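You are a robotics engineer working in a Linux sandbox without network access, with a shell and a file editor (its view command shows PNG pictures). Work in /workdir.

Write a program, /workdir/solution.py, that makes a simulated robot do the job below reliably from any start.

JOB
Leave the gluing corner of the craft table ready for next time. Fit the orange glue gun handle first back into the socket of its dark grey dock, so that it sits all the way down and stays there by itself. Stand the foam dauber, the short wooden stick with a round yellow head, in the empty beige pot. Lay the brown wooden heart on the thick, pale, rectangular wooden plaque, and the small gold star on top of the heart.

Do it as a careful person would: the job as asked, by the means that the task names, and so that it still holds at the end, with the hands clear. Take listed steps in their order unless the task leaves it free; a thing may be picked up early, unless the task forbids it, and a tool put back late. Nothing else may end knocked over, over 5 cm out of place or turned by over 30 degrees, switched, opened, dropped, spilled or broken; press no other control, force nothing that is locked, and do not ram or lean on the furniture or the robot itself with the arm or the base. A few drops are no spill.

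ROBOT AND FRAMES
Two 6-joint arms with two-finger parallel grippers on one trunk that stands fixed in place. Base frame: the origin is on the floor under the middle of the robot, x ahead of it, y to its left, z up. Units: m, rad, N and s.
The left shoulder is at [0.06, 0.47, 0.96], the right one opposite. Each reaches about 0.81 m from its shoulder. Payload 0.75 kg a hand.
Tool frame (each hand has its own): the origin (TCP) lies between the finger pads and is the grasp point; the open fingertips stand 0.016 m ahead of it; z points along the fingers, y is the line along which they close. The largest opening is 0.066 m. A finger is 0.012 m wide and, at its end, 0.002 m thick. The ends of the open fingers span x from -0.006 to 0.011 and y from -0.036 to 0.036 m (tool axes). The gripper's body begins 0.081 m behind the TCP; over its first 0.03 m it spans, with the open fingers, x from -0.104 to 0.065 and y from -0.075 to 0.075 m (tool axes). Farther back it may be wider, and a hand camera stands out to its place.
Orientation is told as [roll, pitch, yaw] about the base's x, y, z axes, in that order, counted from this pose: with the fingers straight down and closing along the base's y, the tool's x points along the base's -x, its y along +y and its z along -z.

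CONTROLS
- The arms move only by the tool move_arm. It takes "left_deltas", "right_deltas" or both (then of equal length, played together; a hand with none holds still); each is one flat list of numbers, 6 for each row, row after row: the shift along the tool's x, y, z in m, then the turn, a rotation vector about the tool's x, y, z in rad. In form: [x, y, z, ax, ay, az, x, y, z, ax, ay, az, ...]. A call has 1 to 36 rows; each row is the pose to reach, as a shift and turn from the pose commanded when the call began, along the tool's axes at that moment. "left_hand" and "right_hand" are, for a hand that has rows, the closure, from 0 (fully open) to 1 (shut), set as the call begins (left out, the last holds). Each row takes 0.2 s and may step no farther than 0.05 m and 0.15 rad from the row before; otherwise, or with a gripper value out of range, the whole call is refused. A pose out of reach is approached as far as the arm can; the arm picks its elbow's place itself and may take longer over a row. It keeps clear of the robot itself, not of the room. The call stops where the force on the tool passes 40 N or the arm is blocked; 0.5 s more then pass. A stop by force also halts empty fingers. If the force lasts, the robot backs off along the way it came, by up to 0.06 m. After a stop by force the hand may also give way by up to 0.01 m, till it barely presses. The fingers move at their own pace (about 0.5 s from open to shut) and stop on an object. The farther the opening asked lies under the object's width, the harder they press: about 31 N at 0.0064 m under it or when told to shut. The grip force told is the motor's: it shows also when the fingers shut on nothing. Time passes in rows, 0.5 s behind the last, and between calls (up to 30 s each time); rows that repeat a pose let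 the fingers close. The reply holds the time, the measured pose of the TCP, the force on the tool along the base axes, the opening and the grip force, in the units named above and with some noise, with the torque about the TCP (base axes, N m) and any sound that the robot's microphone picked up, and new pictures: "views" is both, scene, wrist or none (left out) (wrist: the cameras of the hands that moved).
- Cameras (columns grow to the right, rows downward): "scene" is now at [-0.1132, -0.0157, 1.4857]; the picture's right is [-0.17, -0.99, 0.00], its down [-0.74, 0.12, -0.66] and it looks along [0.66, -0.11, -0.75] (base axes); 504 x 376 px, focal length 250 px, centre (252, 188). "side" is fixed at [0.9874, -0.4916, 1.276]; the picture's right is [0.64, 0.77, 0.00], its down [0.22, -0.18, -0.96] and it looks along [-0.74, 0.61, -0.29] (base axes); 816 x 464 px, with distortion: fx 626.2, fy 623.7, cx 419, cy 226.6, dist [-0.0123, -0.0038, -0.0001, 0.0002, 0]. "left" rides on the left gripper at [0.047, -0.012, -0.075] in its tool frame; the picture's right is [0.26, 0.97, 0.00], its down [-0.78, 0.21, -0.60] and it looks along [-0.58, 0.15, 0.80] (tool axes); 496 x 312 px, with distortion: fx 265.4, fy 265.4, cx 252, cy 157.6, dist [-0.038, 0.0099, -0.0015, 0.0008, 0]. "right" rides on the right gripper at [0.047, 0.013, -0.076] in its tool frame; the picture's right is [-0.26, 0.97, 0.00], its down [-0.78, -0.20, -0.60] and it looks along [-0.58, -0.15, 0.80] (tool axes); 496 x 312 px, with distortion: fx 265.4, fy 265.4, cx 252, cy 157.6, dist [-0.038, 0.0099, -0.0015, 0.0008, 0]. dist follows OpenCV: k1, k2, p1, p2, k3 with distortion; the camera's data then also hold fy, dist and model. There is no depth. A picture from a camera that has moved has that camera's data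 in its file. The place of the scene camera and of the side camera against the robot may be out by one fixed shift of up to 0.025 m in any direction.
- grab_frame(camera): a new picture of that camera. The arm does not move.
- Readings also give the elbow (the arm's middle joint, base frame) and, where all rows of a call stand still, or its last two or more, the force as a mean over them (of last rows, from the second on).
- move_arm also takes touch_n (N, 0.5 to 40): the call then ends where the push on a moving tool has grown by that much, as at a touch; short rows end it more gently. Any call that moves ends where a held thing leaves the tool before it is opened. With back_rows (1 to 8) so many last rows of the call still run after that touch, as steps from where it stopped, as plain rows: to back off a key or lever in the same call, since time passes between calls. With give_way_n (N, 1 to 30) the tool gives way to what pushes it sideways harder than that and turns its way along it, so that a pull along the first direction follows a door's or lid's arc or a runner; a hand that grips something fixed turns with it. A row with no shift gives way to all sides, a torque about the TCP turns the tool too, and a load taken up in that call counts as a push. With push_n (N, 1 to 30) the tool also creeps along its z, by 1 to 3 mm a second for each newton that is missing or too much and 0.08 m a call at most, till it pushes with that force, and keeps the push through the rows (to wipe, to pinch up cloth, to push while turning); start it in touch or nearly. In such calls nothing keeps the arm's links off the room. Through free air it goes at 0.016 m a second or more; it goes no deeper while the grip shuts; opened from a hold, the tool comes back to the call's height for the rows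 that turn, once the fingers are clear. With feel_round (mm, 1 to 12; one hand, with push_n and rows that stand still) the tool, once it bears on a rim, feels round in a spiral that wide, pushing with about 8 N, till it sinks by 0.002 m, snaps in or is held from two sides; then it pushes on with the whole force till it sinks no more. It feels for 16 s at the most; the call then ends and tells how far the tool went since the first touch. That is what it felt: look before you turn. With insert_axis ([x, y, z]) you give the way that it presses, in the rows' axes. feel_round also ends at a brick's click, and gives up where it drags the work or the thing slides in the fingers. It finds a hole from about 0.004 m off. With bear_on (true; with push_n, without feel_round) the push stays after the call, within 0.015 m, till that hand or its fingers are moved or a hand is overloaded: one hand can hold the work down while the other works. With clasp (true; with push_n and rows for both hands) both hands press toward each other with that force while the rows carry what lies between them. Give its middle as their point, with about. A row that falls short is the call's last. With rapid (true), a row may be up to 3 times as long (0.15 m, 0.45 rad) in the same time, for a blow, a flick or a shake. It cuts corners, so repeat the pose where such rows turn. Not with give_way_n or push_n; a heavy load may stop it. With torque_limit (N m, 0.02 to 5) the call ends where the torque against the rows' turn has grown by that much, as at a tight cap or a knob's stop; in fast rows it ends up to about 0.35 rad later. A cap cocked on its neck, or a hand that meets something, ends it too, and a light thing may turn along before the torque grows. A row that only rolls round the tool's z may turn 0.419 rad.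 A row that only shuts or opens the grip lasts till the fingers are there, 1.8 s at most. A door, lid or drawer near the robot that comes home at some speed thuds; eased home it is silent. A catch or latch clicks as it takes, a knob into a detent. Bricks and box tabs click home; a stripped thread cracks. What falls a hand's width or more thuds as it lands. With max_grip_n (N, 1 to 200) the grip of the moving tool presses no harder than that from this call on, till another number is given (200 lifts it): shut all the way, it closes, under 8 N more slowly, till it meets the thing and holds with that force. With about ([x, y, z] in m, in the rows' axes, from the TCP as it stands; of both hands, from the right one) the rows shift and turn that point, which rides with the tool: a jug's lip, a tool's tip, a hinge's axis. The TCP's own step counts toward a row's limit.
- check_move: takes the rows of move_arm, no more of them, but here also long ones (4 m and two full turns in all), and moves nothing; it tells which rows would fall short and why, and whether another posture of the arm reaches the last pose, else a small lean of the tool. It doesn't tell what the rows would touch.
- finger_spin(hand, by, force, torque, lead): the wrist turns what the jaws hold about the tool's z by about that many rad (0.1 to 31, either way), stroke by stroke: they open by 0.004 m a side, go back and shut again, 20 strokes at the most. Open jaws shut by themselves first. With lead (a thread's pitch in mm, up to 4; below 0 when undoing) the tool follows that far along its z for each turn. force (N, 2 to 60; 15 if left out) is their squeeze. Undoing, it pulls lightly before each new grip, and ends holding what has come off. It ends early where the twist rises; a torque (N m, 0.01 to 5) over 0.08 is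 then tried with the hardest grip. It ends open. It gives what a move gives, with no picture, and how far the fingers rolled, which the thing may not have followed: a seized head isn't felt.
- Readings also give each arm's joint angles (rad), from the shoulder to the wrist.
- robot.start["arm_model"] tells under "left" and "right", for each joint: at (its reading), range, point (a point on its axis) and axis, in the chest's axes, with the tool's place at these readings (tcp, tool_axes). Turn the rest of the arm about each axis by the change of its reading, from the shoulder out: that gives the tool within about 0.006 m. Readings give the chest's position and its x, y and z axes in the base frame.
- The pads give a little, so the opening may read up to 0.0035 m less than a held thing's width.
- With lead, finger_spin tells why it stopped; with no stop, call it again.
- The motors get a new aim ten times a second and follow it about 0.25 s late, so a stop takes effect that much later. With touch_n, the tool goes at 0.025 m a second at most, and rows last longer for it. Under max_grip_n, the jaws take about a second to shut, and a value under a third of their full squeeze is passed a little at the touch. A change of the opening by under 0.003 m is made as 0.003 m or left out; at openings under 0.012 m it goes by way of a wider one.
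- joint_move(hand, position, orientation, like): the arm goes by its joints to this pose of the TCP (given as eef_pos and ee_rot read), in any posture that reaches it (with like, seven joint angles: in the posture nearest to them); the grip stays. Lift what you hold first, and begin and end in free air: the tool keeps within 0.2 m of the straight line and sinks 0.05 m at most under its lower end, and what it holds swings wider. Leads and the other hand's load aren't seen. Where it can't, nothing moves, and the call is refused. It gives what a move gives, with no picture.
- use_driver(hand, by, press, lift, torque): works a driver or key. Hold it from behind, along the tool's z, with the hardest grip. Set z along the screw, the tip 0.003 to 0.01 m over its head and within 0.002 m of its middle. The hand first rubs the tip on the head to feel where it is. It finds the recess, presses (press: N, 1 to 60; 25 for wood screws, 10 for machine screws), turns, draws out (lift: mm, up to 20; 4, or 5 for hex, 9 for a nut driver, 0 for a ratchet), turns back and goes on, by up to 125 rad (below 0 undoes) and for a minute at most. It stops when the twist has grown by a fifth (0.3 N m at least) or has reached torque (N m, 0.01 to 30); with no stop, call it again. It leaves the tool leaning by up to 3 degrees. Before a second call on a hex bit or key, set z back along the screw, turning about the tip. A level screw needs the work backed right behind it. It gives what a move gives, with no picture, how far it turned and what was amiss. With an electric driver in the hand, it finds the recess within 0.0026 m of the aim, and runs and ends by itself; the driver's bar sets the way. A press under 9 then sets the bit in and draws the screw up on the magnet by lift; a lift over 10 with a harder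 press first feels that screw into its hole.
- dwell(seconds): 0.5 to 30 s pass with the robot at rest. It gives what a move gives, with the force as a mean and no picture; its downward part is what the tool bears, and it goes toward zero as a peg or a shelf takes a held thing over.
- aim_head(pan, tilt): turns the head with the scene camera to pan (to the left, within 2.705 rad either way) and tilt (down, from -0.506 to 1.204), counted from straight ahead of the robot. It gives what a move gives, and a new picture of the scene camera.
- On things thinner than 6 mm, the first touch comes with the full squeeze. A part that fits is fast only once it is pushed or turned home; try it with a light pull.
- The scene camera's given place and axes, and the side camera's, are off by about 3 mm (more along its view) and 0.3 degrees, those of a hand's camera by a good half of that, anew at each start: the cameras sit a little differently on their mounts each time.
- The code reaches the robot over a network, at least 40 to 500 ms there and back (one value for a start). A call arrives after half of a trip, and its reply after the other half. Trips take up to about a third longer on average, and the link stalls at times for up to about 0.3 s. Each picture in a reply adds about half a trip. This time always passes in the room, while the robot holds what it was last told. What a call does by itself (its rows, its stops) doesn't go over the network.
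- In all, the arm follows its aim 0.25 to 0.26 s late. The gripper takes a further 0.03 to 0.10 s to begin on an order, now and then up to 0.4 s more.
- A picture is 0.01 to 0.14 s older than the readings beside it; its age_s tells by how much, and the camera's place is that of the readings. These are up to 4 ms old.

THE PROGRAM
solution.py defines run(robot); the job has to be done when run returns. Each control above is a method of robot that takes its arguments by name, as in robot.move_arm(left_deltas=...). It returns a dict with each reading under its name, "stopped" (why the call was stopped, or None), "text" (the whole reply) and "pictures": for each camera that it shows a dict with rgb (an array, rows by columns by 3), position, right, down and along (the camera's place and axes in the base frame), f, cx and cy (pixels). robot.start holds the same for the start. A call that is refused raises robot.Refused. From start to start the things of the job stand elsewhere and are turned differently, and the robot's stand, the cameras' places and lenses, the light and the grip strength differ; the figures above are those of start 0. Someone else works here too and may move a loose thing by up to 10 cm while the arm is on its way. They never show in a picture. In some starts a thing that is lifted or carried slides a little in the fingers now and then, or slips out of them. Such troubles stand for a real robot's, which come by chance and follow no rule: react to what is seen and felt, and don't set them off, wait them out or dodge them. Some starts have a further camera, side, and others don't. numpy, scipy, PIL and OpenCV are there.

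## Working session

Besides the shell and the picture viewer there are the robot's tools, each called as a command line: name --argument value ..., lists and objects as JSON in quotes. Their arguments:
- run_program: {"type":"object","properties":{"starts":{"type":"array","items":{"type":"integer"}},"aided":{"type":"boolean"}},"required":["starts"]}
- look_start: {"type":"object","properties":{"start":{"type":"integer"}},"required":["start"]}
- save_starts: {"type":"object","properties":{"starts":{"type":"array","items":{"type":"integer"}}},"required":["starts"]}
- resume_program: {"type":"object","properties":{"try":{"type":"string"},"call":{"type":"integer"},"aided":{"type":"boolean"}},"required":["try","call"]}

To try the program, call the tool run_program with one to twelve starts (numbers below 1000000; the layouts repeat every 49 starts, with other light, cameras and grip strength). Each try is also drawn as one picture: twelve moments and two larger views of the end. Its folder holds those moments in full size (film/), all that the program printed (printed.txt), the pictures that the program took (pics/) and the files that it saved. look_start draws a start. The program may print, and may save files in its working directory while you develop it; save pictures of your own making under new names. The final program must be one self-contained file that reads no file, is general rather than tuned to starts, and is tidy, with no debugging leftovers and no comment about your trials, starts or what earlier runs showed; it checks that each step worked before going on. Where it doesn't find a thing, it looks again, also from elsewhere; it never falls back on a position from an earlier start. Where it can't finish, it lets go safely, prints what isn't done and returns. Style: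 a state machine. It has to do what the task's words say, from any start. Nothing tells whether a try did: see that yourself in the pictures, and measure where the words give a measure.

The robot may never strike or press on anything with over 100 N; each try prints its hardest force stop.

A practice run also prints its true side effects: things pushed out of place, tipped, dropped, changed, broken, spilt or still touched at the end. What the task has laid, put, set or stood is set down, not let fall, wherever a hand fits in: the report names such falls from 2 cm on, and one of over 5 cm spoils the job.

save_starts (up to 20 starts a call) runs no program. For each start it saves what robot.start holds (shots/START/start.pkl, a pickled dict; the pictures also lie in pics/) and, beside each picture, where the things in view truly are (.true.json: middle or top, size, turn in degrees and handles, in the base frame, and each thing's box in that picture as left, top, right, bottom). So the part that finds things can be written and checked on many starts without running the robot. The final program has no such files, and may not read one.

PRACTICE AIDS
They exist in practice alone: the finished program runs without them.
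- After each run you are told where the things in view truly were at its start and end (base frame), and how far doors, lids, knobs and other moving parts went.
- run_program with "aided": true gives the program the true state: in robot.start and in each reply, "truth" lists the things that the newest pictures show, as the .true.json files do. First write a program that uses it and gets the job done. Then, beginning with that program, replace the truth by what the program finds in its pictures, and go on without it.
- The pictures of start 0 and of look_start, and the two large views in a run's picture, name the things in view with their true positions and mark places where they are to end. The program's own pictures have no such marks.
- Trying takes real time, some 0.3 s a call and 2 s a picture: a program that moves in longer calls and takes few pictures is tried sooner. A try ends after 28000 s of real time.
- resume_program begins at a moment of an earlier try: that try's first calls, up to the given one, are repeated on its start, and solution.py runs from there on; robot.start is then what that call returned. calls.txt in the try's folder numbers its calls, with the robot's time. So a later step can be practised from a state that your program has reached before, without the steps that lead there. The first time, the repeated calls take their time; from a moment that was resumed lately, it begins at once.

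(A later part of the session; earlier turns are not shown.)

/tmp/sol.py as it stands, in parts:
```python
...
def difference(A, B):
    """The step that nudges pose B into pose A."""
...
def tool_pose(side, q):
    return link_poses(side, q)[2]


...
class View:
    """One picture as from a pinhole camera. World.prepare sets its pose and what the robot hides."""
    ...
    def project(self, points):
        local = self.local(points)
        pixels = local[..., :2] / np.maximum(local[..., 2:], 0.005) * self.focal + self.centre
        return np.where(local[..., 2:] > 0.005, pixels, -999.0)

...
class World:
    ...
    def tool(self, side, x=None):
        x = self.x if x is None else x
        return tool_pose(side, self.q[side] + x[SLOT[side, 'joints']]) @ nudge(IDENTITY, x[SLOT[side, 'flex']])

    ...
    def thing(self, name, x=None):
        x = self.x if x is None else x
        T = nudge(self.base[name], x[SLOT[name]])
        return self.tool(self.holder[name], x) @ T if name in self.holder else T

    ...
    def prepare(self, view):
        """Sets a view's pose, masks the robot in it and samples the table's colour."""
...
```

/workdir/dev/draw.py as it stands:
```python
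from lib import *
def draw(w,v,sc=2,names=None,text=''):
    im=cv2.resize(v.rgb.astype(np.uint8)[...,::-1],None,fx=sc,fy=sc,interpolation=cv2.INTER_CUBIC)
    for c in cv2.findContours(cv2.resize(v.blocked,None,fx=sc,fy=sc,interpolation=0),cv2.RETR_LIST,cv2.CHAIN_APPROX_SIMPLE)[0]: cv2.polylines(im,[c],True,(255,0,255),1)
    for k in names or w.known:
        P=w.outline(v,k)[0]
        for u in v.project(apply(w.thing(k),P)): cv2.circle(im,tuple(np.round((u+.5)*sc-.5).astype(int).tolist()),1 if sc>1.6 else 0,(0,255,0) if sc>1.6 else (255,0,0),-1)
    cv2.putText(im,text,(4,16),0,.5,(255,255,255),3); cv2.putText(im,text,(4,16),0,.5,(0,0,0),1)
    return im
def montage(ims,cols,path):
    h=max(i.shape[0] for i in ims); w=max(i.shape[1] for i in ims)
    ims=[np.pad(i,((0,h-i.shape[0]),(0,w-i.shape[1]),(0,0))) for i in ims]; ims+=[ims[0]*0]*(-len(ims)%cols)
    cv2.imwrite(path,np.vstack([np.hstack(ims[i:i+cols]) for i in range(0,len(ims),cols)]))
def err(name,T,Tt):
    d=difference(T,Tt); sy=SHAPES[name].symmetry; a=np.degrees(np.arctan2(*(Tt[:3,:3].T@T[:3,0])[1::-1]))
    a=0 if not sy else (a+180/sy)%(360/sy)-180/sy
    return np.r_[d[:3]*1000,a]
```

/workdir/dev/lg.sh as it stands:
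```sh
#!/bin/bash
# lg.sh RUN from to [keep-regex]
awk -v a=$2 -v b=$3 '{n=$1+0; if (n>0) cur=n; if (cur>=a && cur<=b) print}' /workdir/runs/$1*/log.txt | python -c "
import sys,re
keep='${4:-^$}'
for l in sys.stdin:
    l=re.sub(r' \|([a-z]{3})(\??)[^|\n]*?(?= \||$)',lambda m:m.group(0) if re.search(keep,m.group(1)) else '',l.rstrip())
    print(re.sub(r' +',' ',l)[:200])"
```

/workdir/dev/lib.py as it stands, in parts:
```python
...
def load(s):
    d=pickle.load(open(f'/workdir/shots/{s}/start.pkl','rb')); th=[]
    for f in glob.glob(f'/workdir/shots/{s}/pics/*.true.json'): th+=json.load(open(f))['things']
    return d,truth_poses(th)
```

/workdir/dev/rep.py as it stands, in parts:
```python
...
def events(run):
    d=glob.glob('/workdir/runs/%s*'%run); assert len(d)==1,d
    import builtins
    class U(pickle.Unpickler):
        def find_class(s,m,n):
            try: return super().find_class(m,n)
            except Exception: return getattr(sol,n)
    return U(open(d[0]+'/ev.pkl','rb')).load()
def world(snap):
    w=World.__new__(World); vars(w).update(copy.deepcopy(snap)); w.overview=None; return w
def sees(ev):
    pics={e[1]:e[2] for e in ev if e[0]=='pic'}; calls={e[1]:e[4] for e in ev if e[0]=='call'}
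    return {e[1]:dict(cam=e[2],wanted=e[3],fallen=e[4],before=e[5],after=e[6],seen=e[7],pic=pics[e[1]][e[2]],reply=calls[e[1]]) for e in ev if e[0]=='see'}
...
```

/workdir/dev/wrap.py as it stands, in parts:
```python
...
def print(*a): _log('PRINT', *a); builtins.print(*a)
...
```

View /tmp/v.png

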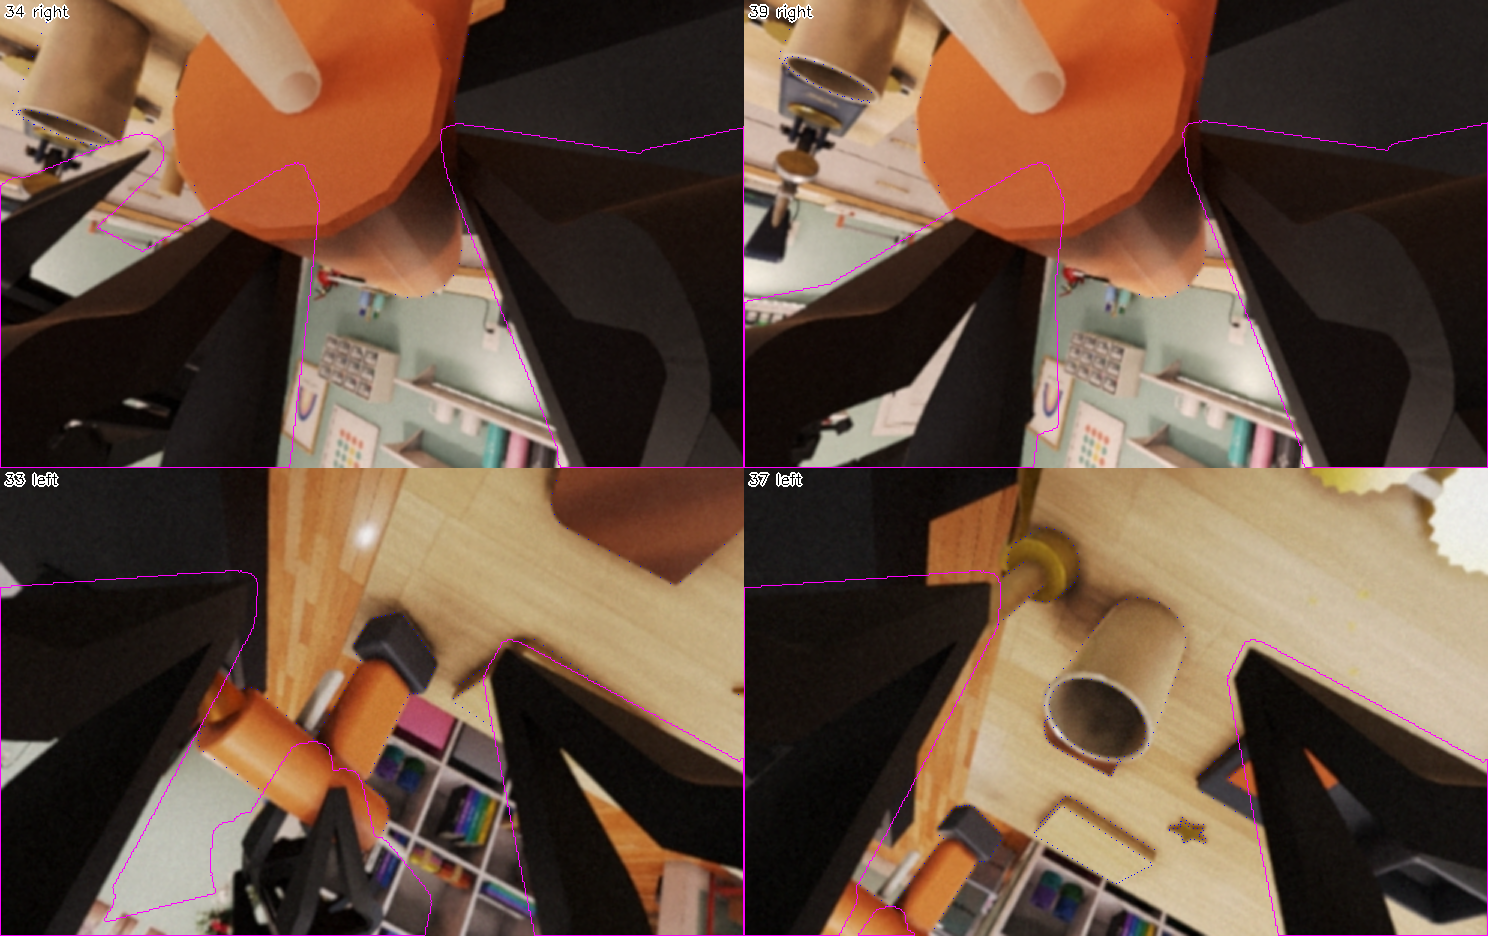

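```bash
cd /workdir; grep -n "^[A-Z]\+ (\|leg\|PRINT" runs/013_start5/log.txt | head -24; dev/lg.sh 013_start5 20 52 gun | head -60
```

```text
1:SURVEY (0s) 
11:PLAN (51s) 
12:  leg gun right relay tilt 46 at [  1.    1.4 121.8] roll -24 q [0.56, 0.66, 1.05, 0.56, 0.81, -1.44]
13:REACH (53s) gun
22:GRIP (74s) gun
25:CARRY (79s) gun
28:LOWER (86s) gun
44:PRINT LOWER: the right arm was stopped: stopped in row 5 (right hand): the force on the tool passed its limit at 40 N (the readings are from after the stop); the commanded pose is now the measured one
45:RECOVER (126s) gun
47:CARRY (130s) gun
51:LOWER (141s) gun
67:PRINT LOWER: the right arm was stopped: stopped in row 5 (right hand): the force on the tool passed its limit at 40 N (the readings are from after the stop); the commanded pose is now the measured one
68:RECOVER (179s) gun
70:CARRY (182s) gun
74:LOWER (193s) gun
89:PRINT LOWER: the right arm was stopped: stopped in row 4 (right hand): the force on the tool passed its limit at 40 N (the readings are from after the stop); the commanded pose is now the measured one
90:RECOVER (228s) gun
92:CARRY (232s) gun
96:LOWER (243s) gun
113:PRINT LOWER: the right arm was stopped: stopped in row 4 (right hand): the force on the tool passed its limit at 40 N (the readings are from after the stop); the commanded pose is now the measured one
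114:RECOVER (286s) gun
116:CARRY (289s) gun
120:LOWER (301s) gun
135:PRINT LOWER: the right arm was stopped: stopped in row 5 (right hand): the force on the tool passed its limit at 40 N (the readings are from after the stop); the commanded pose is now the measured one
 20 t58 r to [ 568.3 -54.7 1013.8] err [-1.1 -0.1 -8.9] 1.3deg F [ -8 -5 -10] w 37.3
CARRY (79s) gun
 21 SEE right 0.1s |GUN 30 96 44 d3.9,1.5
 22 t62 r to [ 414.2 -129.8 1022. ] err [ 3. 0.9 -1.9] 0.6deg F [21 11 -2] w 37.3
LOWER (86s) gun
 23 t67 l to [364.5 11.3 989.9] err [-10.8 -8.1 -1.6] 0.9deg F [-6 9 -1] w 66.0
 24 SEE left 0.2s |GUN 75 72 99 d1.2,1.3
 25 SEE right 0.1s |GUN 29 87 52 d0.6,0.4
 26 t72 r to [ 411.7 -131.6 1003.8] err [ 0.8 -0.8 3.9] 0.5deg F [2 2 4] w 37.3
 27 SEE left 0.2s |GUN 73 73 99 d1.0,0.7
 28 SEE right 0.1s |GUN 32 87 59 d0.5,0.5
 29 t76 r to [ 411.6 -130.6 998.5] err [0.8 0.1 7.8] 0.9deg F [ 8 1 13] w 37.3
 30 t78 r to [ 411.7 -130.5 998.5] err [1. 0.2 7.8] 1.0deg F [ 0 -3 13] w 37.3
 31 t80 r to [ 411.6 -130.3 998.5] err [0.9 0.4 7.8] 1.0deg F [ 3 -5 19] w 37.3
 32 t81 r to [ 411.9 -129.2 998.4] err [1.2 1.5 7.7] 1.0deg F [ 4 -5 23] w 37.5
 33 SEE left 0.1s |GUN 71 82 99 d2.5,1.3
 34 SEE right 0.8s |GUN 31 77 59 d0.1,0.4
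 35 t86 r to [ 411.4 -128.9 997.6] err [ 0.4 2. 10.6] 1.3deg F [14 2 32] w 37.5
 STOPPED stopped in row 5 (right hand): the force on the tool passed its limit at 40 N (the readings are from after the stop); the commanded pose is now the measured one
 36 t88 r to [ 411.4 -128.6 997.6] err [ 0.4 2.3 10.6] 1.4deg F [2 0 2] w 37.7
PRINT LOWER: the right arm was stopped: stopped in row 5 (right hand): the force on the tool passed its limit at 40 N (the readings are from after the stop); the commanded pose is now the measured one
RECOVER (126s) gun
 37 t90 r to [ 408.7 -130.7 1006.4] err [ -2.8 -2.1 -17.4] 2.3deg F [ 4 2 -9] w 37.5
CARRY (130s) gun
 38 t95 l to [ 298.2 475.4 1198. ] err [-6.5 5.8 2.1] 1.2deg F [ 9 -1 5] w 66.0
 39 SEE right 0.1s |GUN 30 88 59 d1.5,0.8
 40 t98 r to [ 408.4 -130.2 1019.9] err [-1.9 0.4 -3.3] 0.7deg F [ -2 1 -11] w 37.5
LOWER (141s) gun
 41 t103 l to [361.6 8.1 987.7] err [-13.8 -11.4 -3.8] 1.5deg F [-11 16 -2] w 66.0
 42 SEE left 0.2s |GUN 71 75 99 d1.4,0.6
 43 SEE right 0.2s |GUN 28 85 0 d0.1,0.1
 44 t108 r to [ 410. -128. 997.9] err [-0.7 2.7 -1.2] 0.5deg F [6 2 9] w 37.5
 45 SEE left 0.2s |GUN 71 76 99 d2.1,1.2
 46 SEE right 0.1s |GUN 28 92 41 d0.4,0.4
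 47 t112 r to [ 410. -128. 997.5] err [-0.7 2.5 7.3] 1.1deg F [ 4 1 16] w 37.5
 48 t114 r to [ 409.7 -128.2 997.5] err [-1. 2.3 7.3] 1.2deg F [-8 -4 13] w 37.5
 49 t115 r to [ 409.7 -128.3 997.4] err [-0.9 2.2 7.2] 1.4deg F [ 0 -1 20] w 37.5
 50 t117 r to [ 409.8 -127.9 997.5] err [-0.8 2.6 7.4] 1.0deg F [-13 -8 17] w 37.5
 51 SEE left 0.2s |GUN 72 79 99 d1.5,0.8
 52 SEE right 0.1s |GUN 28 92 45 d0.3,0.2
```

```bash
cd /workdir/dev; S=1.5 C=2 python rep.py 013_start5 33 24; grep END ../runs/013_start5/log.txt; python -c "
import json,glob
for t in json.load(open('/workdir/shots/5/pics/000_scene.true.json')): print(t)" 2>&1 | cut -c1-220 | head -20
```

```text
END dock [617.1 105.6 859.7] yaw -179 tilt 0.1
END gun [341.6 -54.5 860.6] yaw 149 tilt 0.3
END heart [403.2  -6.1 860.2] yaw 85 tilt 0.1
END pot [334.  166.5 860. ] yaw 1 tilt 0.2
END dauber [332.5 165.1 864.5] yaw 1 tilt 0.2
END plaque [ 423.  -126.3  859.5] yaw 159 tilt 0.2
END star [ 509.5 -106.9  860. ] yaw 19 tilt 0.2
time_s
things
```

View /tmp/v.png

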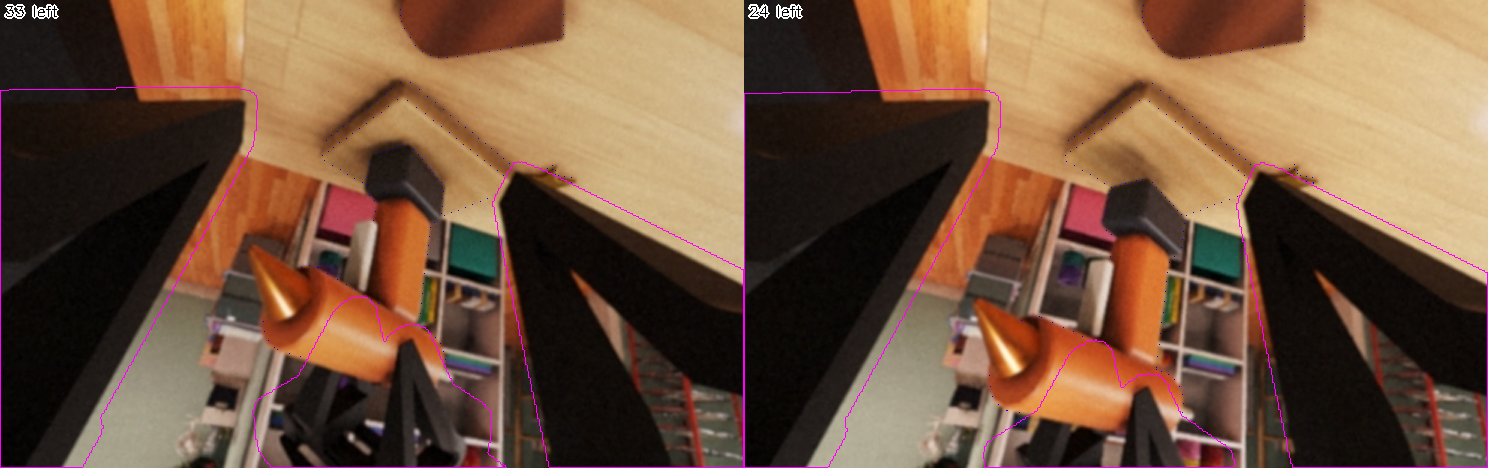

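```bash
cd /workdir; n=$(grep -n "leg star" runs/013_start4/log.txt | head -1 | cut -d: -f1); tail -n +$n runs/013_start4/log.txt | python -c "
import sys,re
for l in sys.stdin:
    l=re.sub(r' \|([a-z]{3})(\??)[^|\n]*?(?= \||$)','',l.rstrip())
    print(re.sub(r' +',' ',l)[:190])" | head -90
```

```text
 leg star left tilt 25 at [-2. -0.4 18. ] roll -0 q [-0.83, 0.81, 0.97, 0.16, 0.94, -0.38]
REACH (425s) star
 145 t336 r to [ 298.6 -473. 1197.5] err [-6.1 -2.9 1.5] 1.9deg F [11 1 10] w 65.9
 146 t340 l to [ 461.6 20.9 1023.7] err [-16. -16. -1.] 1.3deg F [-16 22 -7] w 65.9
 147 SEE left 0.1s |STA 24 95 59 d0.1,0.0
 148 t344 l to [491.5 26.5 940.5] err [-1.7 -1.4 -1.1] 0.3deg F [ 2 -5 6] w 54.0
 149 SEE left 0.1s |STA 90 89 99 d0.1,0.1
 150 t347 l to [500.2 24.1 904.8] err [-0. 0.1 -0.5] 0.5deg F [ 4 -3 6] w 54.0
 151 SEE left 0.1s |STA 99 91 97 d0.1,0.0
 152 t350 l to [504.9 22.7 885.7] err [ 1. 0.8 -1.1] 0.1deg F [-16 17 0] w 54.0
 153 t352 l to [507.5 20.9 878.8] err [2. 0. 1.8] 0.5deg F [ 5 -4 8] w 54.0
GRIP (446s) star
 154 fingers left -> 0.0 force 24.8 ([0.442, 0.056, 0.862], 149.0, 0)
PRINT GRIP: the fingers have shut to 0.000 m, which does not fit the star
RECOVER (448s) star
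 155 fingers left -> 44.0 force 0.0 ([0.442, 0.056, 0.862], 149.0, 0)
 156 t360 l to [488.3 31.5 973.4] err [-0.1 0.2 -2.7] 0.3deg F [ 3 -2 -8] w 44.4
PLAN (455s) star
SEARCH (455s) star
 157 t363 l to [410.3 49.7 989.3] err [1.4 0.9 2.7] 0.3deg F [ 19 -22 4] w 65.9
 158 SEE left 1.1s |STA? 99 18 2 d0.2,0.0
 159 t371 l to [479.6 120.4 987.5] err [-0.1 0.2 1.1] 0.6deg F [ 0 -2 7] w 65.9
 160 SEE left 0.6s |STA 99 83 91 d73.1,1.2
 161 t377 l to [463.2 54.3 980. ] err [0.4 0.7 0.2] 0.8deg F [ 8 -9 7] w 65.9
 162 SEE left 0.2s |STA 99 82 99 d0.4,0.0
PLAN (475s) star
 leg star left tilt 25 at [-1.3 1.5 18. ] roll -0 q [-0.95, 0.66, 1.26, 0.44, 1.04, -1.23]
REACH (476s) star
 164 t387 l to [ 408.6 57.9 1023.1] err [-2. 0.4 -1.3] 0.6deg F [ 10 -16 2] w 65.9
 165 SEE left 0.1s |STA? 0 0 0 d0.0,0.0
 166 t391 l to [430.5 56.9 942.7] err [ 1.6 -2.2 1.3] 0.5deg F [ 0 -4 7] w 54.0
 167 SEE left 0.2s |STA 80 91 0 d0.2,0.0
 168 t394 l to [436.8 60.3 904.9] err [-0.2 0.3 -0.4] 0.4deg F [ 2 -4 6] w 54.0
 169 SEE left 0.1s |STA 99 93 99 d0.1,0.2
 170 t397 l to [440.8 60.7 887.4] err [-0.3 0.2 0.6] 0.3deg F [ 2 -5 6] w 54.0
 171 t399 l to [444.2 61.4 879. ] err [1.2 0.8 1.9] 0.5deg F [0 0 8] w 53.6
GRIP (498s) star
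 172 fingers left -> 27.8 force 32.7 ([0.443, 0.055, 0.862], 166.0, 0)
 173 t404 l to [444.6 61.7 916.3] err [ 0.6 1.5 -2.5] 0.5deg F [ 0 0 -10] w 27.8
CARRY (506s) star
 174 SEE left 0.9s |STA 77 92 99 d2.4,15.2
 STOPPED stopped in row 13 (left hand): the held thing left the tool; the commanded pose is now the measured one
 175 t409 l to [390.4 -55.5 991.3] err [19.7 29.1 61.5] 11.0deg F [ 7 -15 6] w 0.0
PRINT CARRY: the left arm was stopped: stopped in row 13 (left hand): the held thing left the tool; the commanded pose is now the measured one
RECOVER (516s) star
 176 fingers left -> 44.4 force 0.1 ([0.404, 0.076, 0.872], 105.0, 90)
 177 t414 l to [ 380.7 -51.9 1031.1] err [-0.9 0.5 0.9] 0.4deg F [-11 24 -8] w 44.4
PLAN (520s) star
SEARCH (520s) star
 178 t419 l to [ 301.4 475. 1197.7] err [-3. 5. 2.1] 1.8deg F [14 -2 11] w 65.9
 179 SEE scene 1.0s |DOC 92 77 95 d0.2,0.0 |GUN 99 68 53 d0.1,0.0 |HEA 99 94 72 d0.1,0.2 |POT 92 47 73 d0.1,0.0 |DAU 99 80 85 d0.2,0.0 |PLA 99 64 89 d0.3,0.0 |STA 99 88 57 new [413.6 81.7 86
 180 t425 l to [365.6 141.9 997.7] err [-9.8 -9.2 -4.6] 1.9deg F [-13 12 -3] w 65.9
 181 SEE left 0.8s |STA 99 55 82 d10.8,16.0
PLAN (534s) star
 leg star left tilt 25 at [ 1. 1.7 18. ] roll 0 q [-0.86, 0.46, 1.62, 0.07, 0.64, -0.15]
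REACH (536s) star
 182 t432 l to [ 392.8 95.8 1027.7] err [1.4 0.5 3.3] 0.5deg F [ 12 -13 4] w 65.9
 183 SEE left 0.2s |STA? 0 0 0 d0.2,0.0
 184 t436 l to [403.8 82. 940. ] err [-1.1 -0.6 -1.5] 0.4deg F [ 2 -2 7] w 54.0
 185 SEE left 0.1s |STA 89 54 93 d0.5,0.3
 186 t439 l to [411.8 78.1 904.3] err [ 1.5 0.6 -1. ] 0.2deg F [ 2 -2 6] w 54.0
 187 SEE left 0.1s |STA 99 51 50 d0.1,0.2
 188 t442 l to [414.2 75.3 886.6] err [ 1. 0.6 -0.1] 0.3deg F [ 2 -2 6] w 54.0
 189 t444 l to [414. 72.5 879.5] err [-0.6 -0.9 2.5] 0.6deg F [ 0 -1 9] w 54.0
GRIP (552s) star
 190 fingers left -> 2.6 force 32.2 ([0.406, 0.082, 0.872], 135.0, 90)
PRINT GRIP: the fingers have shut to 0.003 m, which does not fit the star
RECOVER (555s) star
 191 fingers left -> 44.0 force 0.1 ([0.407, 0.082, 0.872], 136.0, 90)
 192 t452 l to [400. 89.7 976.5] err [-1.6 -0.3 0.2] 0.6deg F [ 1 -1 -9] w 44.0
PLAN (561s) star
SEARCH (561s) star
 193 t455 l to [327.4 121.3 988.2] err [ 1.1 -1.2 1.6] 0.5deg F [ 2 0 -10] w 65.9
 194 SEE left 0.1s |STA 99 39 81 d0.2,0.0
PLAN (566s) star
 leg star left tilt 25 at [-1. 1.7 18. ] roll 0 q [-0.75, 0.49, 1.55, -0.37, 0.77, 0.86]
REACH (567s) star
 195 t460 l to [ 406.1 105.5 1023.1] err [-0.4 1.2 -1.3] 0.6deg F [-14 10 -5] w 65.9
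 196 SEE left 0.1s |STA? 0 0 0 d0.1,0.0
 197 t463 l to [410. 85.3 940.9] err [-0. -1.1 -0.5] 0.4deg F [ 2 -1 7] w 54.0
 198 SEE left 0.1s |STA 85 46 99 d0.1,0.0
 199 t466 l to [410.9 79.3 905. ] err [-0.4 0.7 -0.3] 0.1deg F [ 4 -2 6] w 54.0
 200 SEE left 0.1s |STA 99 51 54 d0.1,0.1
 201 t469 l to [410.6 74.1 884.8] err [-1.6 -0.4 -2. ] 0.5deg F [-5 5 3] w 54.0
 202 t471 l to [412.5 71.1 878.7] err [-0.1 -1.3 1.8] 0.5deg F [ 2 -1 7] w 54.0
GRIP (583s) star
 203 fingers left -> 1.9 force 32.2 ([0.408, 0.087, 0.872], 109.0, 91)
PRINT GRIP: the fingers have shut to 0.002 m, which does not fit the star
RECOVER (586s) star
 204 fingers left -> 43.7 force 0.0 ([0.408, 0.087, 0.872], 106.0, 90)Exception ignored on flushing sys.stdout:
BrokenPipeError: [Errno 32] Broken pipe
```

```bash
cd /workdir; ls runs/013_start4; cat runs/013_start4/printed.txt | head -40; ls runs/013_start4/film
```

```text
calls.txt
ev.pkl
film
film.png
log.txt
pics
printed.txt
solution.py
solution.py:632: RuntimeWarning: Mean of empty slice.
  return maps.ravel()[(layers * self.size[1] + row) * self.size[0] + column].mean(1)
numpy/_core/_methods.py:136: RuntimeWarning: invalid value encountered in divide
  ret = um.true_divide(
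LOWER: the left arm was stopped: stopped in row 5 (left hand): the held thing left the tool; the commanded pose is now the measured one
GRIP: the fingers have shut to 0.000 m, which does not fit the star
CARRY: the left arm was stopped: stopped in row 13 (left hand): the held thing left the tool; the commanded pose is now the measured one
GRIP: the fingers have shut to 0.003 m, which does not fit the star
GRIP: the fingers have shut to 0.002 m, which does not fit the star
GRIP: the fingers have shut to 0.003 m, which does not fit the star
GRIP: the fingers have shut to 0.003 m, which does not fit the star
Not done: the star on the heart.
calls 301 real 892s
00_0s.png
01_35s.png
02_66s.png
03_121s.png
04_173s.png
05_247s.png
06_304s.png
07_377s.png
08_497s.png
09_631s.png
10_688s.png
11_742s.png
```

```bash
cd /workdir; n=$(grep -n "leg star" runs/013_start4/log.txt | head -1 | cut -d: -f1); tail -n +$((n+90)) runs/013_start4/log.txt | grep "fingers\|PRINT\|leg\|STOPPED" | cut -c1-170; cd dev; S=1.3 C=3 python rep.py 013_start4 151 169 174 181 187 194
```

```text
  leg star left  tilt 25 at [-1.3  1.5 18. ] roll 0 q [-0.98, 0.73, 1.13, 0.43, 1.41, -1.91]
  226 fingers left -> 3.0 force 32.1 ([0.419, 0.095, 0.872], 48.0, 90)
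PRINT GRIP: the fingers have shut to 0.003 m, which does not fit the star
  227 fingers left -> 44.0 force 0.0 ([0.419, 0.095, 0.872], 48.0, 90)
  leg star left  tilt 25 at [-6.4  2.8 15.2] roll 0 q [-0.97, 0.57, 1.43, 0.48, 1.03, 1.71]
  257 fingers left -> 3.0 force 32.1 ([0.421, 0.087, 0.872], 14.0, 90)
PRINT GRIP: the fingers have shut to 0.003 m, which does not fit the star
  258 fingers left -> 43.7 force 0.1 ([0.42, 0.087, 0.872], 14.0, 90)
PRINT Not done: the star on the heart.
```

View /tmp/v.png

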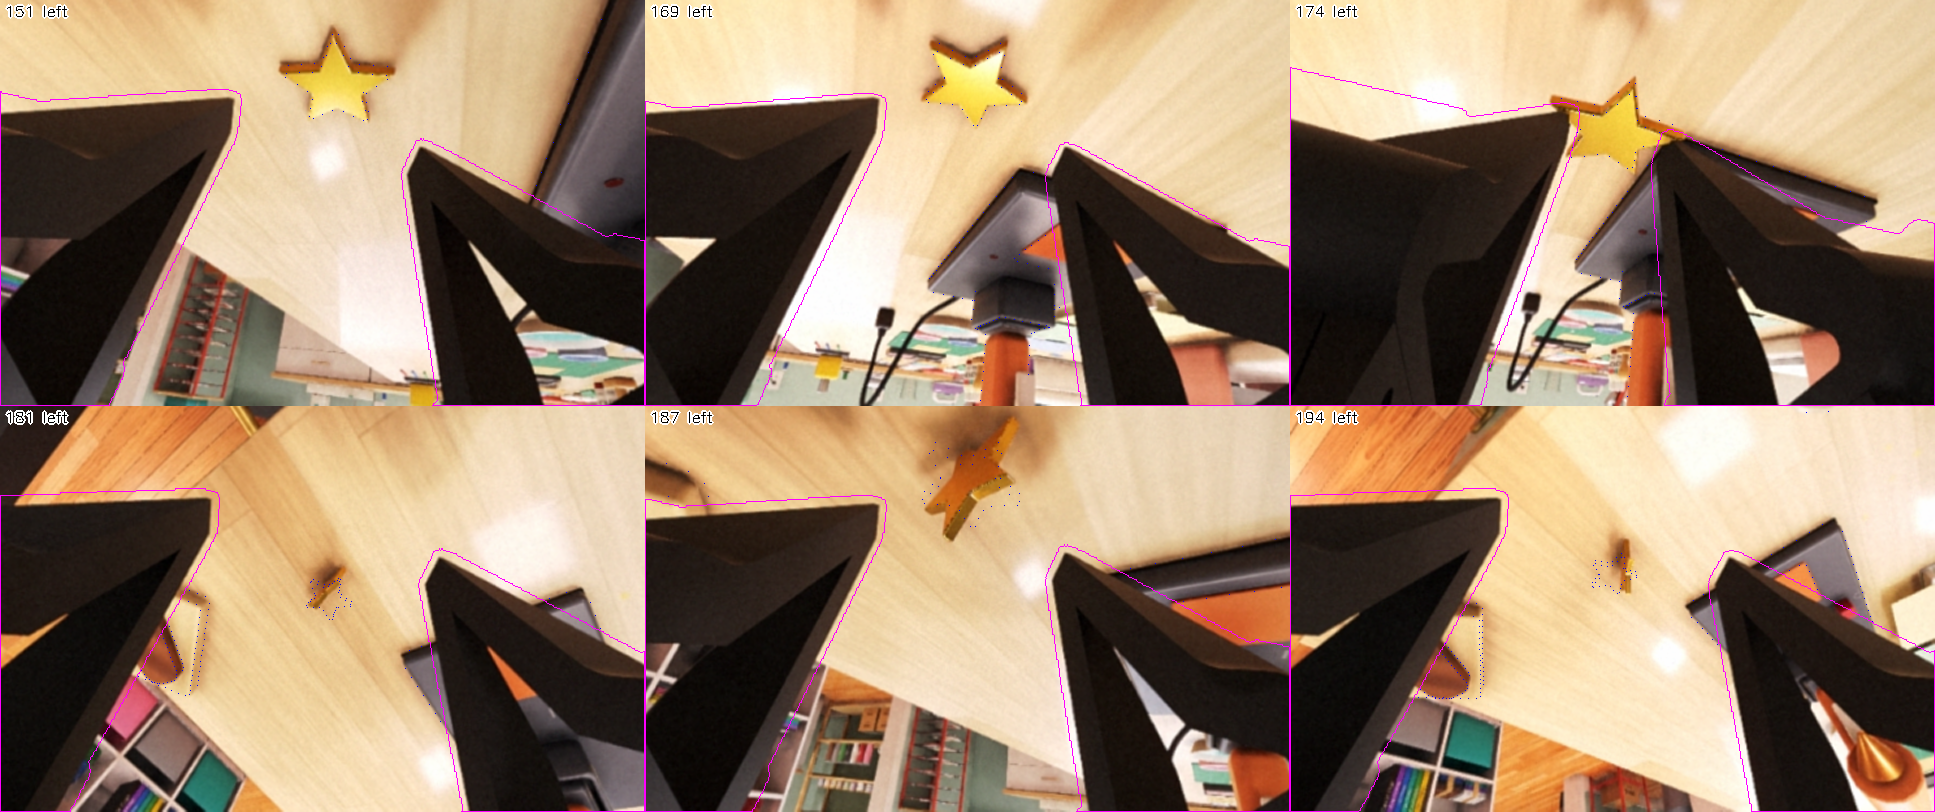

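```bash
cd /workdir/dev; cat > st1.py <<'E'
from rep import *
ev=events('013_start4')
for e in ev:
    if e[0]=='call' and e[1] in (151,169,172,174,175,176,181,187,190,194,200):
        print(e[1],[t for t in e[4].get('truth',[]) if 'star' in t['name'] and 'heart' not in t['name']])
S=sees(ev); ims=[]
for n in (174,185,187,198,200):
    s=S[n]; v=View(s['cam'],s['pic']); w=world(s['after']); w.prepare(v)
    c=v.project(w.thing('star')[:3,3][None])[0].astype(int)
    im=cv2.copyMakeBorder(v.rgb.astype(np.uint8),80,80,80,80,cv2.BORDER_CONSTANT)[c[1]+80-55:c[1]+80+45,c[0]+80-50:c[0]+80+50]
    ims.append(cv2.resize(im,None,fx=4,fy=4,interpolation=cv2.INTER_CUBIC))
cv2.imwrite('/tmp/v.png',np.hstack(ims)[...,::-1])
E
python st1.py | cut -c1-330; grep -n "LOWER: the left" -B14 -A14 ../runs/013_start4/log.txt | python -c "
import sys,re
for l in sys.stdin:
    l=re.sub(r' \|([a-z]{3})(\??)[^|\n]*?(?= \||$)','',l.rstrip())
    print(re.sub(r' +',' ',l)[:170])"
```

```text
151 [{'name': 'star charm', 'centre': [0.505, 0.018, 0.862], 'size': [0.029, 0.03, 0.004], 'yaw': 149.0, 'tilt': 0, 'foot_top_z': [0.86, 0.864]}]
169 [{'name': 'star charm', 'centre': [0.442, 0.056, 0.862], 'size': [0.029, 0.03, 0.004], 'yaw': 149.0, 'tilt': 0, 'foot_top_z': [0.86, 0.864]}]
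172 [{'name': 'star charm', 'centre': [0.443, 0.055, 0.862], 'size': [0.029, 0.03, 0.004], 'yaw': 166.0, 'tilt': 0, 'foot_top_z': [0.86, 0.864]}]
174 [{'name': 'star charm', 'centre': [0.444, 0.056, 0.9], 'size': [0.029, 0.03, 0.004], 'yaw': 166.0, 'tilt': 0, 'foot_top_z': [0.898, 0.902]}]
175 [{'name': 'star charm', 'centre': [0.404, 0.076, 0.872], 'size': [0.029, 0.03, 0.004], 'yaw': 105.0, 'tilt': 90, 'foot_top_z': [0.851, 0.892]}]
176 [{'name': 'star charm', 'centre': [0.404, 0.076, 0.872], 'size': [0.029, 0.03, 0.004], 'yaw': 105.0, 'tilt': 90, 'foot_top_z': [0.851, 0.892]}]
181 [{'name': 'star charm', 'centre': [0.404, 0.076, 0.872], 'size': [0.029, 0.03, 0.004], 'yaw': 105.0, 'tilt': 90, 'foot_top_z': [0.851, 0.892]}]
187 [{'name': 'star charm', 'centre': [0.404, 0.076, 0.872], 'size': [0.029, 0.03, 0.004], 'yaw': 105.0, 'tilt': 90, 'foot_top_z': [0.851, 0.892]}]
190 [{'name': 'star charm', 'centre': [0.406, 0.082, 0.872], 'size': [0.029, 0.03, 0.004], 'yaw': 135.0, 'tilt': 90, 'foot_top_z': [0.852, 0.893]}]
194 [{'name': 'star charm', 'centre': [0.407, 0.082, 0.872], 'size': [0.029, 0.03, 0.004], 'yaw': 136.0, 'tilt': 90, 'foot_top_z': [0.851, 0.892]}]
200 [{'name': 'star charm', 'centre': [0.407, 0.082, 0.872], 'size': [0.029, 0.03, 0.004], 'yaw': 136.0, 'tilt': 90, 'foot_top_z': [0.851, 0.892]}]
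120- 96 fingers left -> 64.4 force 18.3 ([0.4, 0.019, 0.865], -131.0, 0)
121- 97 t233 l to [405.5 34.7 915.6] err [-1.2 -0.3 -3.1] 0.5deg F [ 0 1 -10] w 64.4
122-CARRY (308s) heart
123- 98 SEE left 0.2s |HEA 84 92 71 d1.4,0.4
124- 99 t238 l to [377.7 -75.5 933.3] err [-1.8 -1.2 15.3] 1.5deg F [ 11 -14 4] w 64.4
125-LOWER (315s) heart
126- 100 t242 r to [ 363.9 -220.2 986.5] err [-9. 7.9 -7.5] 2.6deg F [4 0 6] w 65.9
127- 101 SEE right 0.4s |HEA 70 84 62 d0.4,0.8 |PLA 86 48 57 d0.7,0.0
128- 102 SEE left 0.1s |HEA 84 92 78 d0.2,0.4 |PLA 22 86 45 d0.0,0.0
129- 103 t247 l to [379.6 -74.8 893.8] err [ 0.6 0.3 -14.5] 1.2deg F [-15 23 -1] w 64.4
130- 104 t250 l to [378.1 -74.2 894.4] err [ -0.9 0.8 -13.8] 1.3deg F [ 4 -6 -8] w 64.4
131- 105 t252 l to [378. -75.2 901.2] err [-1. -0.1 -7. ] 0.7deg F [ 1 0 -9] w 64.4
132- STOPPED stopped in row 5 (left hand): the held thing left the tool; the commanded pose is now the measured one
133- 106 t253 l to [379. -75.2 909.8] err [-0. -0.1 1.6] 0.3deg F [ 0 2 -1] w 34.4
134:PRINT LOWER: the left arm was stopped: stopped in row 5 (left hand): the held thing left the tool; the commanded pose is now the measured one
135-RECOVER (337s) heart
136- 107 fingers left -> 65.9 force 0.0 ([0.372, -0.106, 0.879], -168.0, 0)
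137- 108 t259 l to [ 376.8 -52.8 1017. ] err [-1.2 0.3 9.9] 1.2deg F [ 0 -1 -8] w 65.9
138- 109 fingers right -> 65.9 force 0.1 ([0.372, -0.106, 0.879], -168.0, 0)
139- 110 t265 r to [ 413.9 -269.2 1056.9] err [-1.7 -0.8 3.2] 0.5deg F [-19 -3 -6] w 65.9
140-PLAN (347s) heart
141-SEARCH (347s) heart
142- 111 t270 l to [ 301.5 475.2 1198.6] err [-3. 5.2 3.1] 2.0deg F [13 0 11] w 65.9
143- 112 t273 r to [ 301.3 -473.7 1198.6] err [-3.4 -3.7 2.7] 1.2deg F [11 1 11] w 65.9
144- 113 SEE scene 1.1s |DOC 91 79 95 d0.5,0.0 |GUN 99 68 54 d0.4,0.0 |HEA 99 80 70 new [ 374.5 -103.8 873.5] |POT 92 47 71 d0.2,0.1 |DAU 99 79 84 d0.3,0.0 |PLA 88 67 94 
145- 114 t279 r to [ 352.5 -173.3 997.6] err [-6.2 4.4 -5.3] 1.9deg F [-5 -5 2] w 65.9
146- 115 SEE right 0.1s |HEA 99 92 99 d2.0,0.1
147-PLAN (362s) heart
148- leg heart right tilt 10 at [11. -0.6 18.7] roll 0 q [0.95, 0.51, 1.42, -0.18, 1.24, 1.75]
```

```bash
cd /workdir/dev; cat > st2.py <<'E'
from rep import *
for d in sorted(glob.glob('/workdir/runs/*/ev.pkl')):
    run=d.split('/')[-2]
    if run<'008': continue
    try: ev=events(run)
    except Exception as x: print(run,'x'); continue
    calls={e[1]:e for e in ev if e[0]=='call'}
    st=[e for e in ev if e[0]=='state' and e[2]=='GRIP']
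    for e in st:
        w,dd,j=pickle.loads(e[3])
        if j['step']!=3: continue
        n=e[1]; W=world(w); T=W.thing('star'); side=j['leg'][0]; tool=W.tool(side)
        tr=lambda k:[(t['centre'],t['yaw'],t['tilt']) for t in calls[k][4].get('truth',[]) if t['name']=='star charm']
        a,b=tr(n),tr(n+1)
        yy=math.degrees(math.atan2(tool[1,1],tool[0,1]))
        my=math.degrees(math.atan2(T[1,0],T[0,0]))
        if a and b: print(run,n,'my',(T[:2,3]*1000).round(1),'yaw %.0f'%my,'truth',a[0][0][:2],a[0][1],'->',b[0][1],'tilt',b[0][2],'diff%%72 %.0f'%((a[0][1]-my)%72),'close dir in truth frame after %%72 %.0f'%((yy-b[0][1])%72),'w %.1f'%(calls[n+1][4][side+'_grip_width']*1000))
import json
print({tuple(t['size']) for f in glob.glob('/workdir/shots/*/pics/000_scene.true.json') for t in json.load(open(f))['things'] if t['name']=='star charm'})
E
python st2.py
```

```text
011_start7 52 my [ 474.3 -119.1] yaw 37 truth [0.474, -0.126] -106.0 -> -106.0 tilt 0 diff%72 1 close dir in truth frame after %72 17 w 39.8
011_start7 65 my [ 474.3 -119.3] yaw 37 truth [0.474, -0.126] -106.0 -> -106.0 tilt 0 diff%72 1 close dir in truth frame after %72 53 w 49.1
011_start7 78 my [ 474.3 -119.1] yaw 37 truth [0.474, -0.126] -106.0 -> -105.0 tilt 0 diff%72 1 close dir in truth frame after %72 52 w 33.0
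013_start3 141 my [ 420.7 -236.7] yaw 36 truth [0.427, -0.234] -36.0 -> -35.0 tilt 0 diff%72 72 close dir in truth frame after %72 17 w 28.8
013_start4 153 my [507.4  21.6] yaw 6 truth [0.505, 0.018] 149.0 -> 149.0 tilt 0 diff%72 71 close dir in truth frame after %72 55 w 0.0
013_start4 171 my [444.5  59.2] yaw 5 truth [0.442, 0.056] 149.0 -> 166.0 tilt 0 diff%72 72 close dir in truth frame after %72 2 w 27.8
013_start4 189 my [414.6  71.4] yaw 29 truth [0.404, 0.076] 105.0 -> 135.0 tilt 90 diff%72 4 close dir in truth frame after %72 56 w 2.6
013_start4 202 my [414.3  71.4] yaw 29 truth [0.407, 0.082] 136.0 -> 109.0 tilt 91 diff%72 35 close dir in truth frame after %72 46 w 1.9
013_start4 225 my [416.4  92.9] yaw 48 truth [0.408, 0.087] 106.0 -> 48.0 tilt 90 diff%72 58 close dir in truth frame after %72 18 w 3.0
013_start4 256 my [423.5  94.6] yaw 50 truth [0.419, 0.095] 48.0 -> 14.0 tilt 90 diff%72 70 close dir in truth frame after %72 54 w 3.0
{(0.029, 0.03, 0.004)}
```

```bash
cd /workdir/dev; cat > lag5.py <<'E'
from rep import *
np.set_printoptions(precision=0,suppress=True,linewidth=200)
ev=events(sys.argv[1]); a,b=map(int,sys.argv[2:4])
for e in ev:
    if e[0]=='follow' and a<=e[1]<=b:
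        _,n,side,q0,path,q,aim,h=e
        d=difference(tool_pose(side,q),tool_pose(side,path[-1]))
        k=max(len(path)-6,0)
        print(n,side[0],'want',(path[-1]-q0)[:3]*1000,'last',(path[-1]-path[k])[:3]*1000,'head',h[:3]*10,'lag',(q-aim)[[0,1,2,4]]*1000,'exp',(path[-1]-aim)[[0,1,2,4]]*1000,'err',d[:3]*1000)
E
python lag5.py 013_start4 85 135
```

```text
86 l want [ -28. -246.  231.] last [ -7. -59.  55.] head [-10. -10.  10.] lag [ 3. 31. -9.  7.] exp [ 2. 30. -6.  5.] err [1. 1. 0.]
88 l want [-21. 110. 119.] last [-6. 36. 24.] head [-10.  10.  10.] lag [ 2. -9. -6.  8.] exp [  3. -10.  -9.   7.] err [-2. -0. -1.]
90 l want [-8. 63. 23.] last [-5. 40. 12.] head [-10.  10.  10.] lag [  2. -11.  -6.   7.] exp [ 2. -9. -6.  8.] err [0. 0. 0.]
92 l want [-3. 38.  6.] last [-2. 29.  4.] head [-10.  10.  10.] lag [ 2. -9. -6.  7.] exp [  2. -10.  -6.   8.] err [ 0.  0. -1.]
94 l want [-2. 16.  3.] last [-1.  8.  1.] head [-10.  10.  10.] lag [ 1. -9. -9.  8.] exp [ 2. -9. -6.  7.] err [ 0. -0.  0.]
95 l want [ -18.   62. -105.] last [-14.  50. -85.] head [-10.  10. -10.] lag [  4. -11.  12.  -7.] exp [ 1. -9.  4.  1.] err [ 0.  1. -1.]
97 l want [  0. -52. -55.] last [  0. -27. -33.] head [-10. -10. -10.] lag [ 1. 37.  8. -1.] exp [ 4. 31. 10. -5.] err [-1. -0. -3.]
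99 l want [-140.  294. -525.] last [  0.  -5. 117.] head [-10. -10.  10.] lag [ 3. 12. -6. 11.] exp [ 3. 35. -5.  6.] err [-2. -1. 15.]
100 r want [355. 617. 170.] last [27. 59. 37.] head [10. 10. 10.] lag [-1. -7. -5.  0.] exp [-38. -14. -12.   7.] err [-9.  8. -7.]
103 l want [-1. 41. -3.] last [-0. 33. -3.] head [-10.  10.  -7.] lag [ 2. -3. -1. 10.] exp [  3. -30.   6.  11.] err [  1.   0. -14.]
104 l want [  1. -27.   8.] last [  0. -18.   5.] head [ -7. -10.  10.] lag [  1.  49. -11.  10.] exp [  2.  27. -10.  10.] err [ -1.   1. -14.]
105 l want [  0. -22.   0.] last [  0. -14.  -0.] head [ -5. -10.   9.] lag [  1.  53. -10.  11.] exp [  1.  42. -10.  10.] err [-1. -0. -7.]
106 l want [  0. -12.   0.] last [ 0. -6.  0.] head [0. 0. 0.] lag [0. 0. 0. 0.] exp [ 0.  6. -6.  6.] err [-0. -0.  2.]
108 l want [  22. -105. -134.] last [  6. -15. -54.] head [ 10. -10. -10.] lag [-3. 27. 14. -8.] exp [-3. 48.  3.  3.] err [-1.  0. 10.]
110 r want [-136.   77. -357.] last [ -32.   30. -105.] head [-10.  10. -10.] lag [  1. -14.   7.  -3.] exp [ 4. -7.  4. -8.] err [-2. -1.  3.]
111 l want [ 945. -962.  659.] last [ 64. -65.  45.] head [ 10. -10.  10.] lag [46. 15.  2. -8.] exp [-3. 29. -0. -7.] err [-3.  5.  3.]
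112 r want [-215. -675.  160.] last [-27. -84.  20.] head [-10. -10.  10.] lag [-23.  -0.   4. -10.] exp [ 1. 18. -2. -3.] err [-3. -4.  3.]
114 r want [610. 605.   6.] last [68. 67.  1.] head [10. 10. 10.] lag [  0. -22.   6.   0.] exp [-27. -31.   4.  -2.] err [-6.  4. -5.]
116 r want [ 410.  151. -436.] last [ 49.  18. -52.] head [ 10.  10. -10.] lag [ 4. -6. -4.  3.] exp [ -0. -22.  15.  -8.] err [ 1.  2. -2.]
118 r want [-19. -16. 302.] last [-6.  5. 73.] head [-10.  10.  10.] lag [ 10.  -7. -12.   7.] exp [  8.  -6. -13.  11.] err [-1.  1. -0.]
120 r want [-8. 27. 80.] last [-5. 19. 48.] head [-10.  10.  10.] lag [  5. -12. -13.   6.] exp [ 10.  -6. -12.   7.] err [ 2. -1.  3.]
122 r want [ 1. 23. 34.] last [ 1. 19. 27.] head [-3. 10. 10.] lag [  3. -12.  -8.  -0.] exp [  4. -10. -13.   6.] err [ 1. -1. -0.]
124 r want [-1. 10. 10.] last [-1.  5.  5.] head [-8. 10. 10.] lag [  4. -15.  -4.  -2.] exp [  5. -12. -10.   2.] err [ 0. -1. -0.]
125 r want [-43. -14.  23.] last [-34. -11.  18.] head [-10. -10.  10.] lag [  6.  24. -15.   7.] exp [ 6. 17. -6. -0.] err [ 0.  1. -1.]
127 r want [ -0. -28. -42.] last [  0. -23. -36.] head [-10. -10. -10.] lag [ 6. 26.  7. -4.] exp [ 6. 24. -3. -4.] err [-2. -2. -4.]
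129 r want [ 24.  20. -47.] last [ 16.  13. -31.] head [ 10.  10. -10.] lag [  2. -14.   8.  -4.] exp [  2. -11.   4.  -4.] err [-1. -1.  0.]
132 r want [ 1. 11. 17.] last [ 0.  8. 11.] head [10. 10. 10.] lag [  2. -14.  -8.   4.] exp [  2. -13.  -5.   4.] err [1. 1. 1.]
135 r want [ 1. 12. 14.] last [1. 6. 7.] head [10. 10. 10.] lag [  0. -12.  -9.   3.] exp [  2. -14.  -7.   4.] err [ 1. -0. -0.]
```

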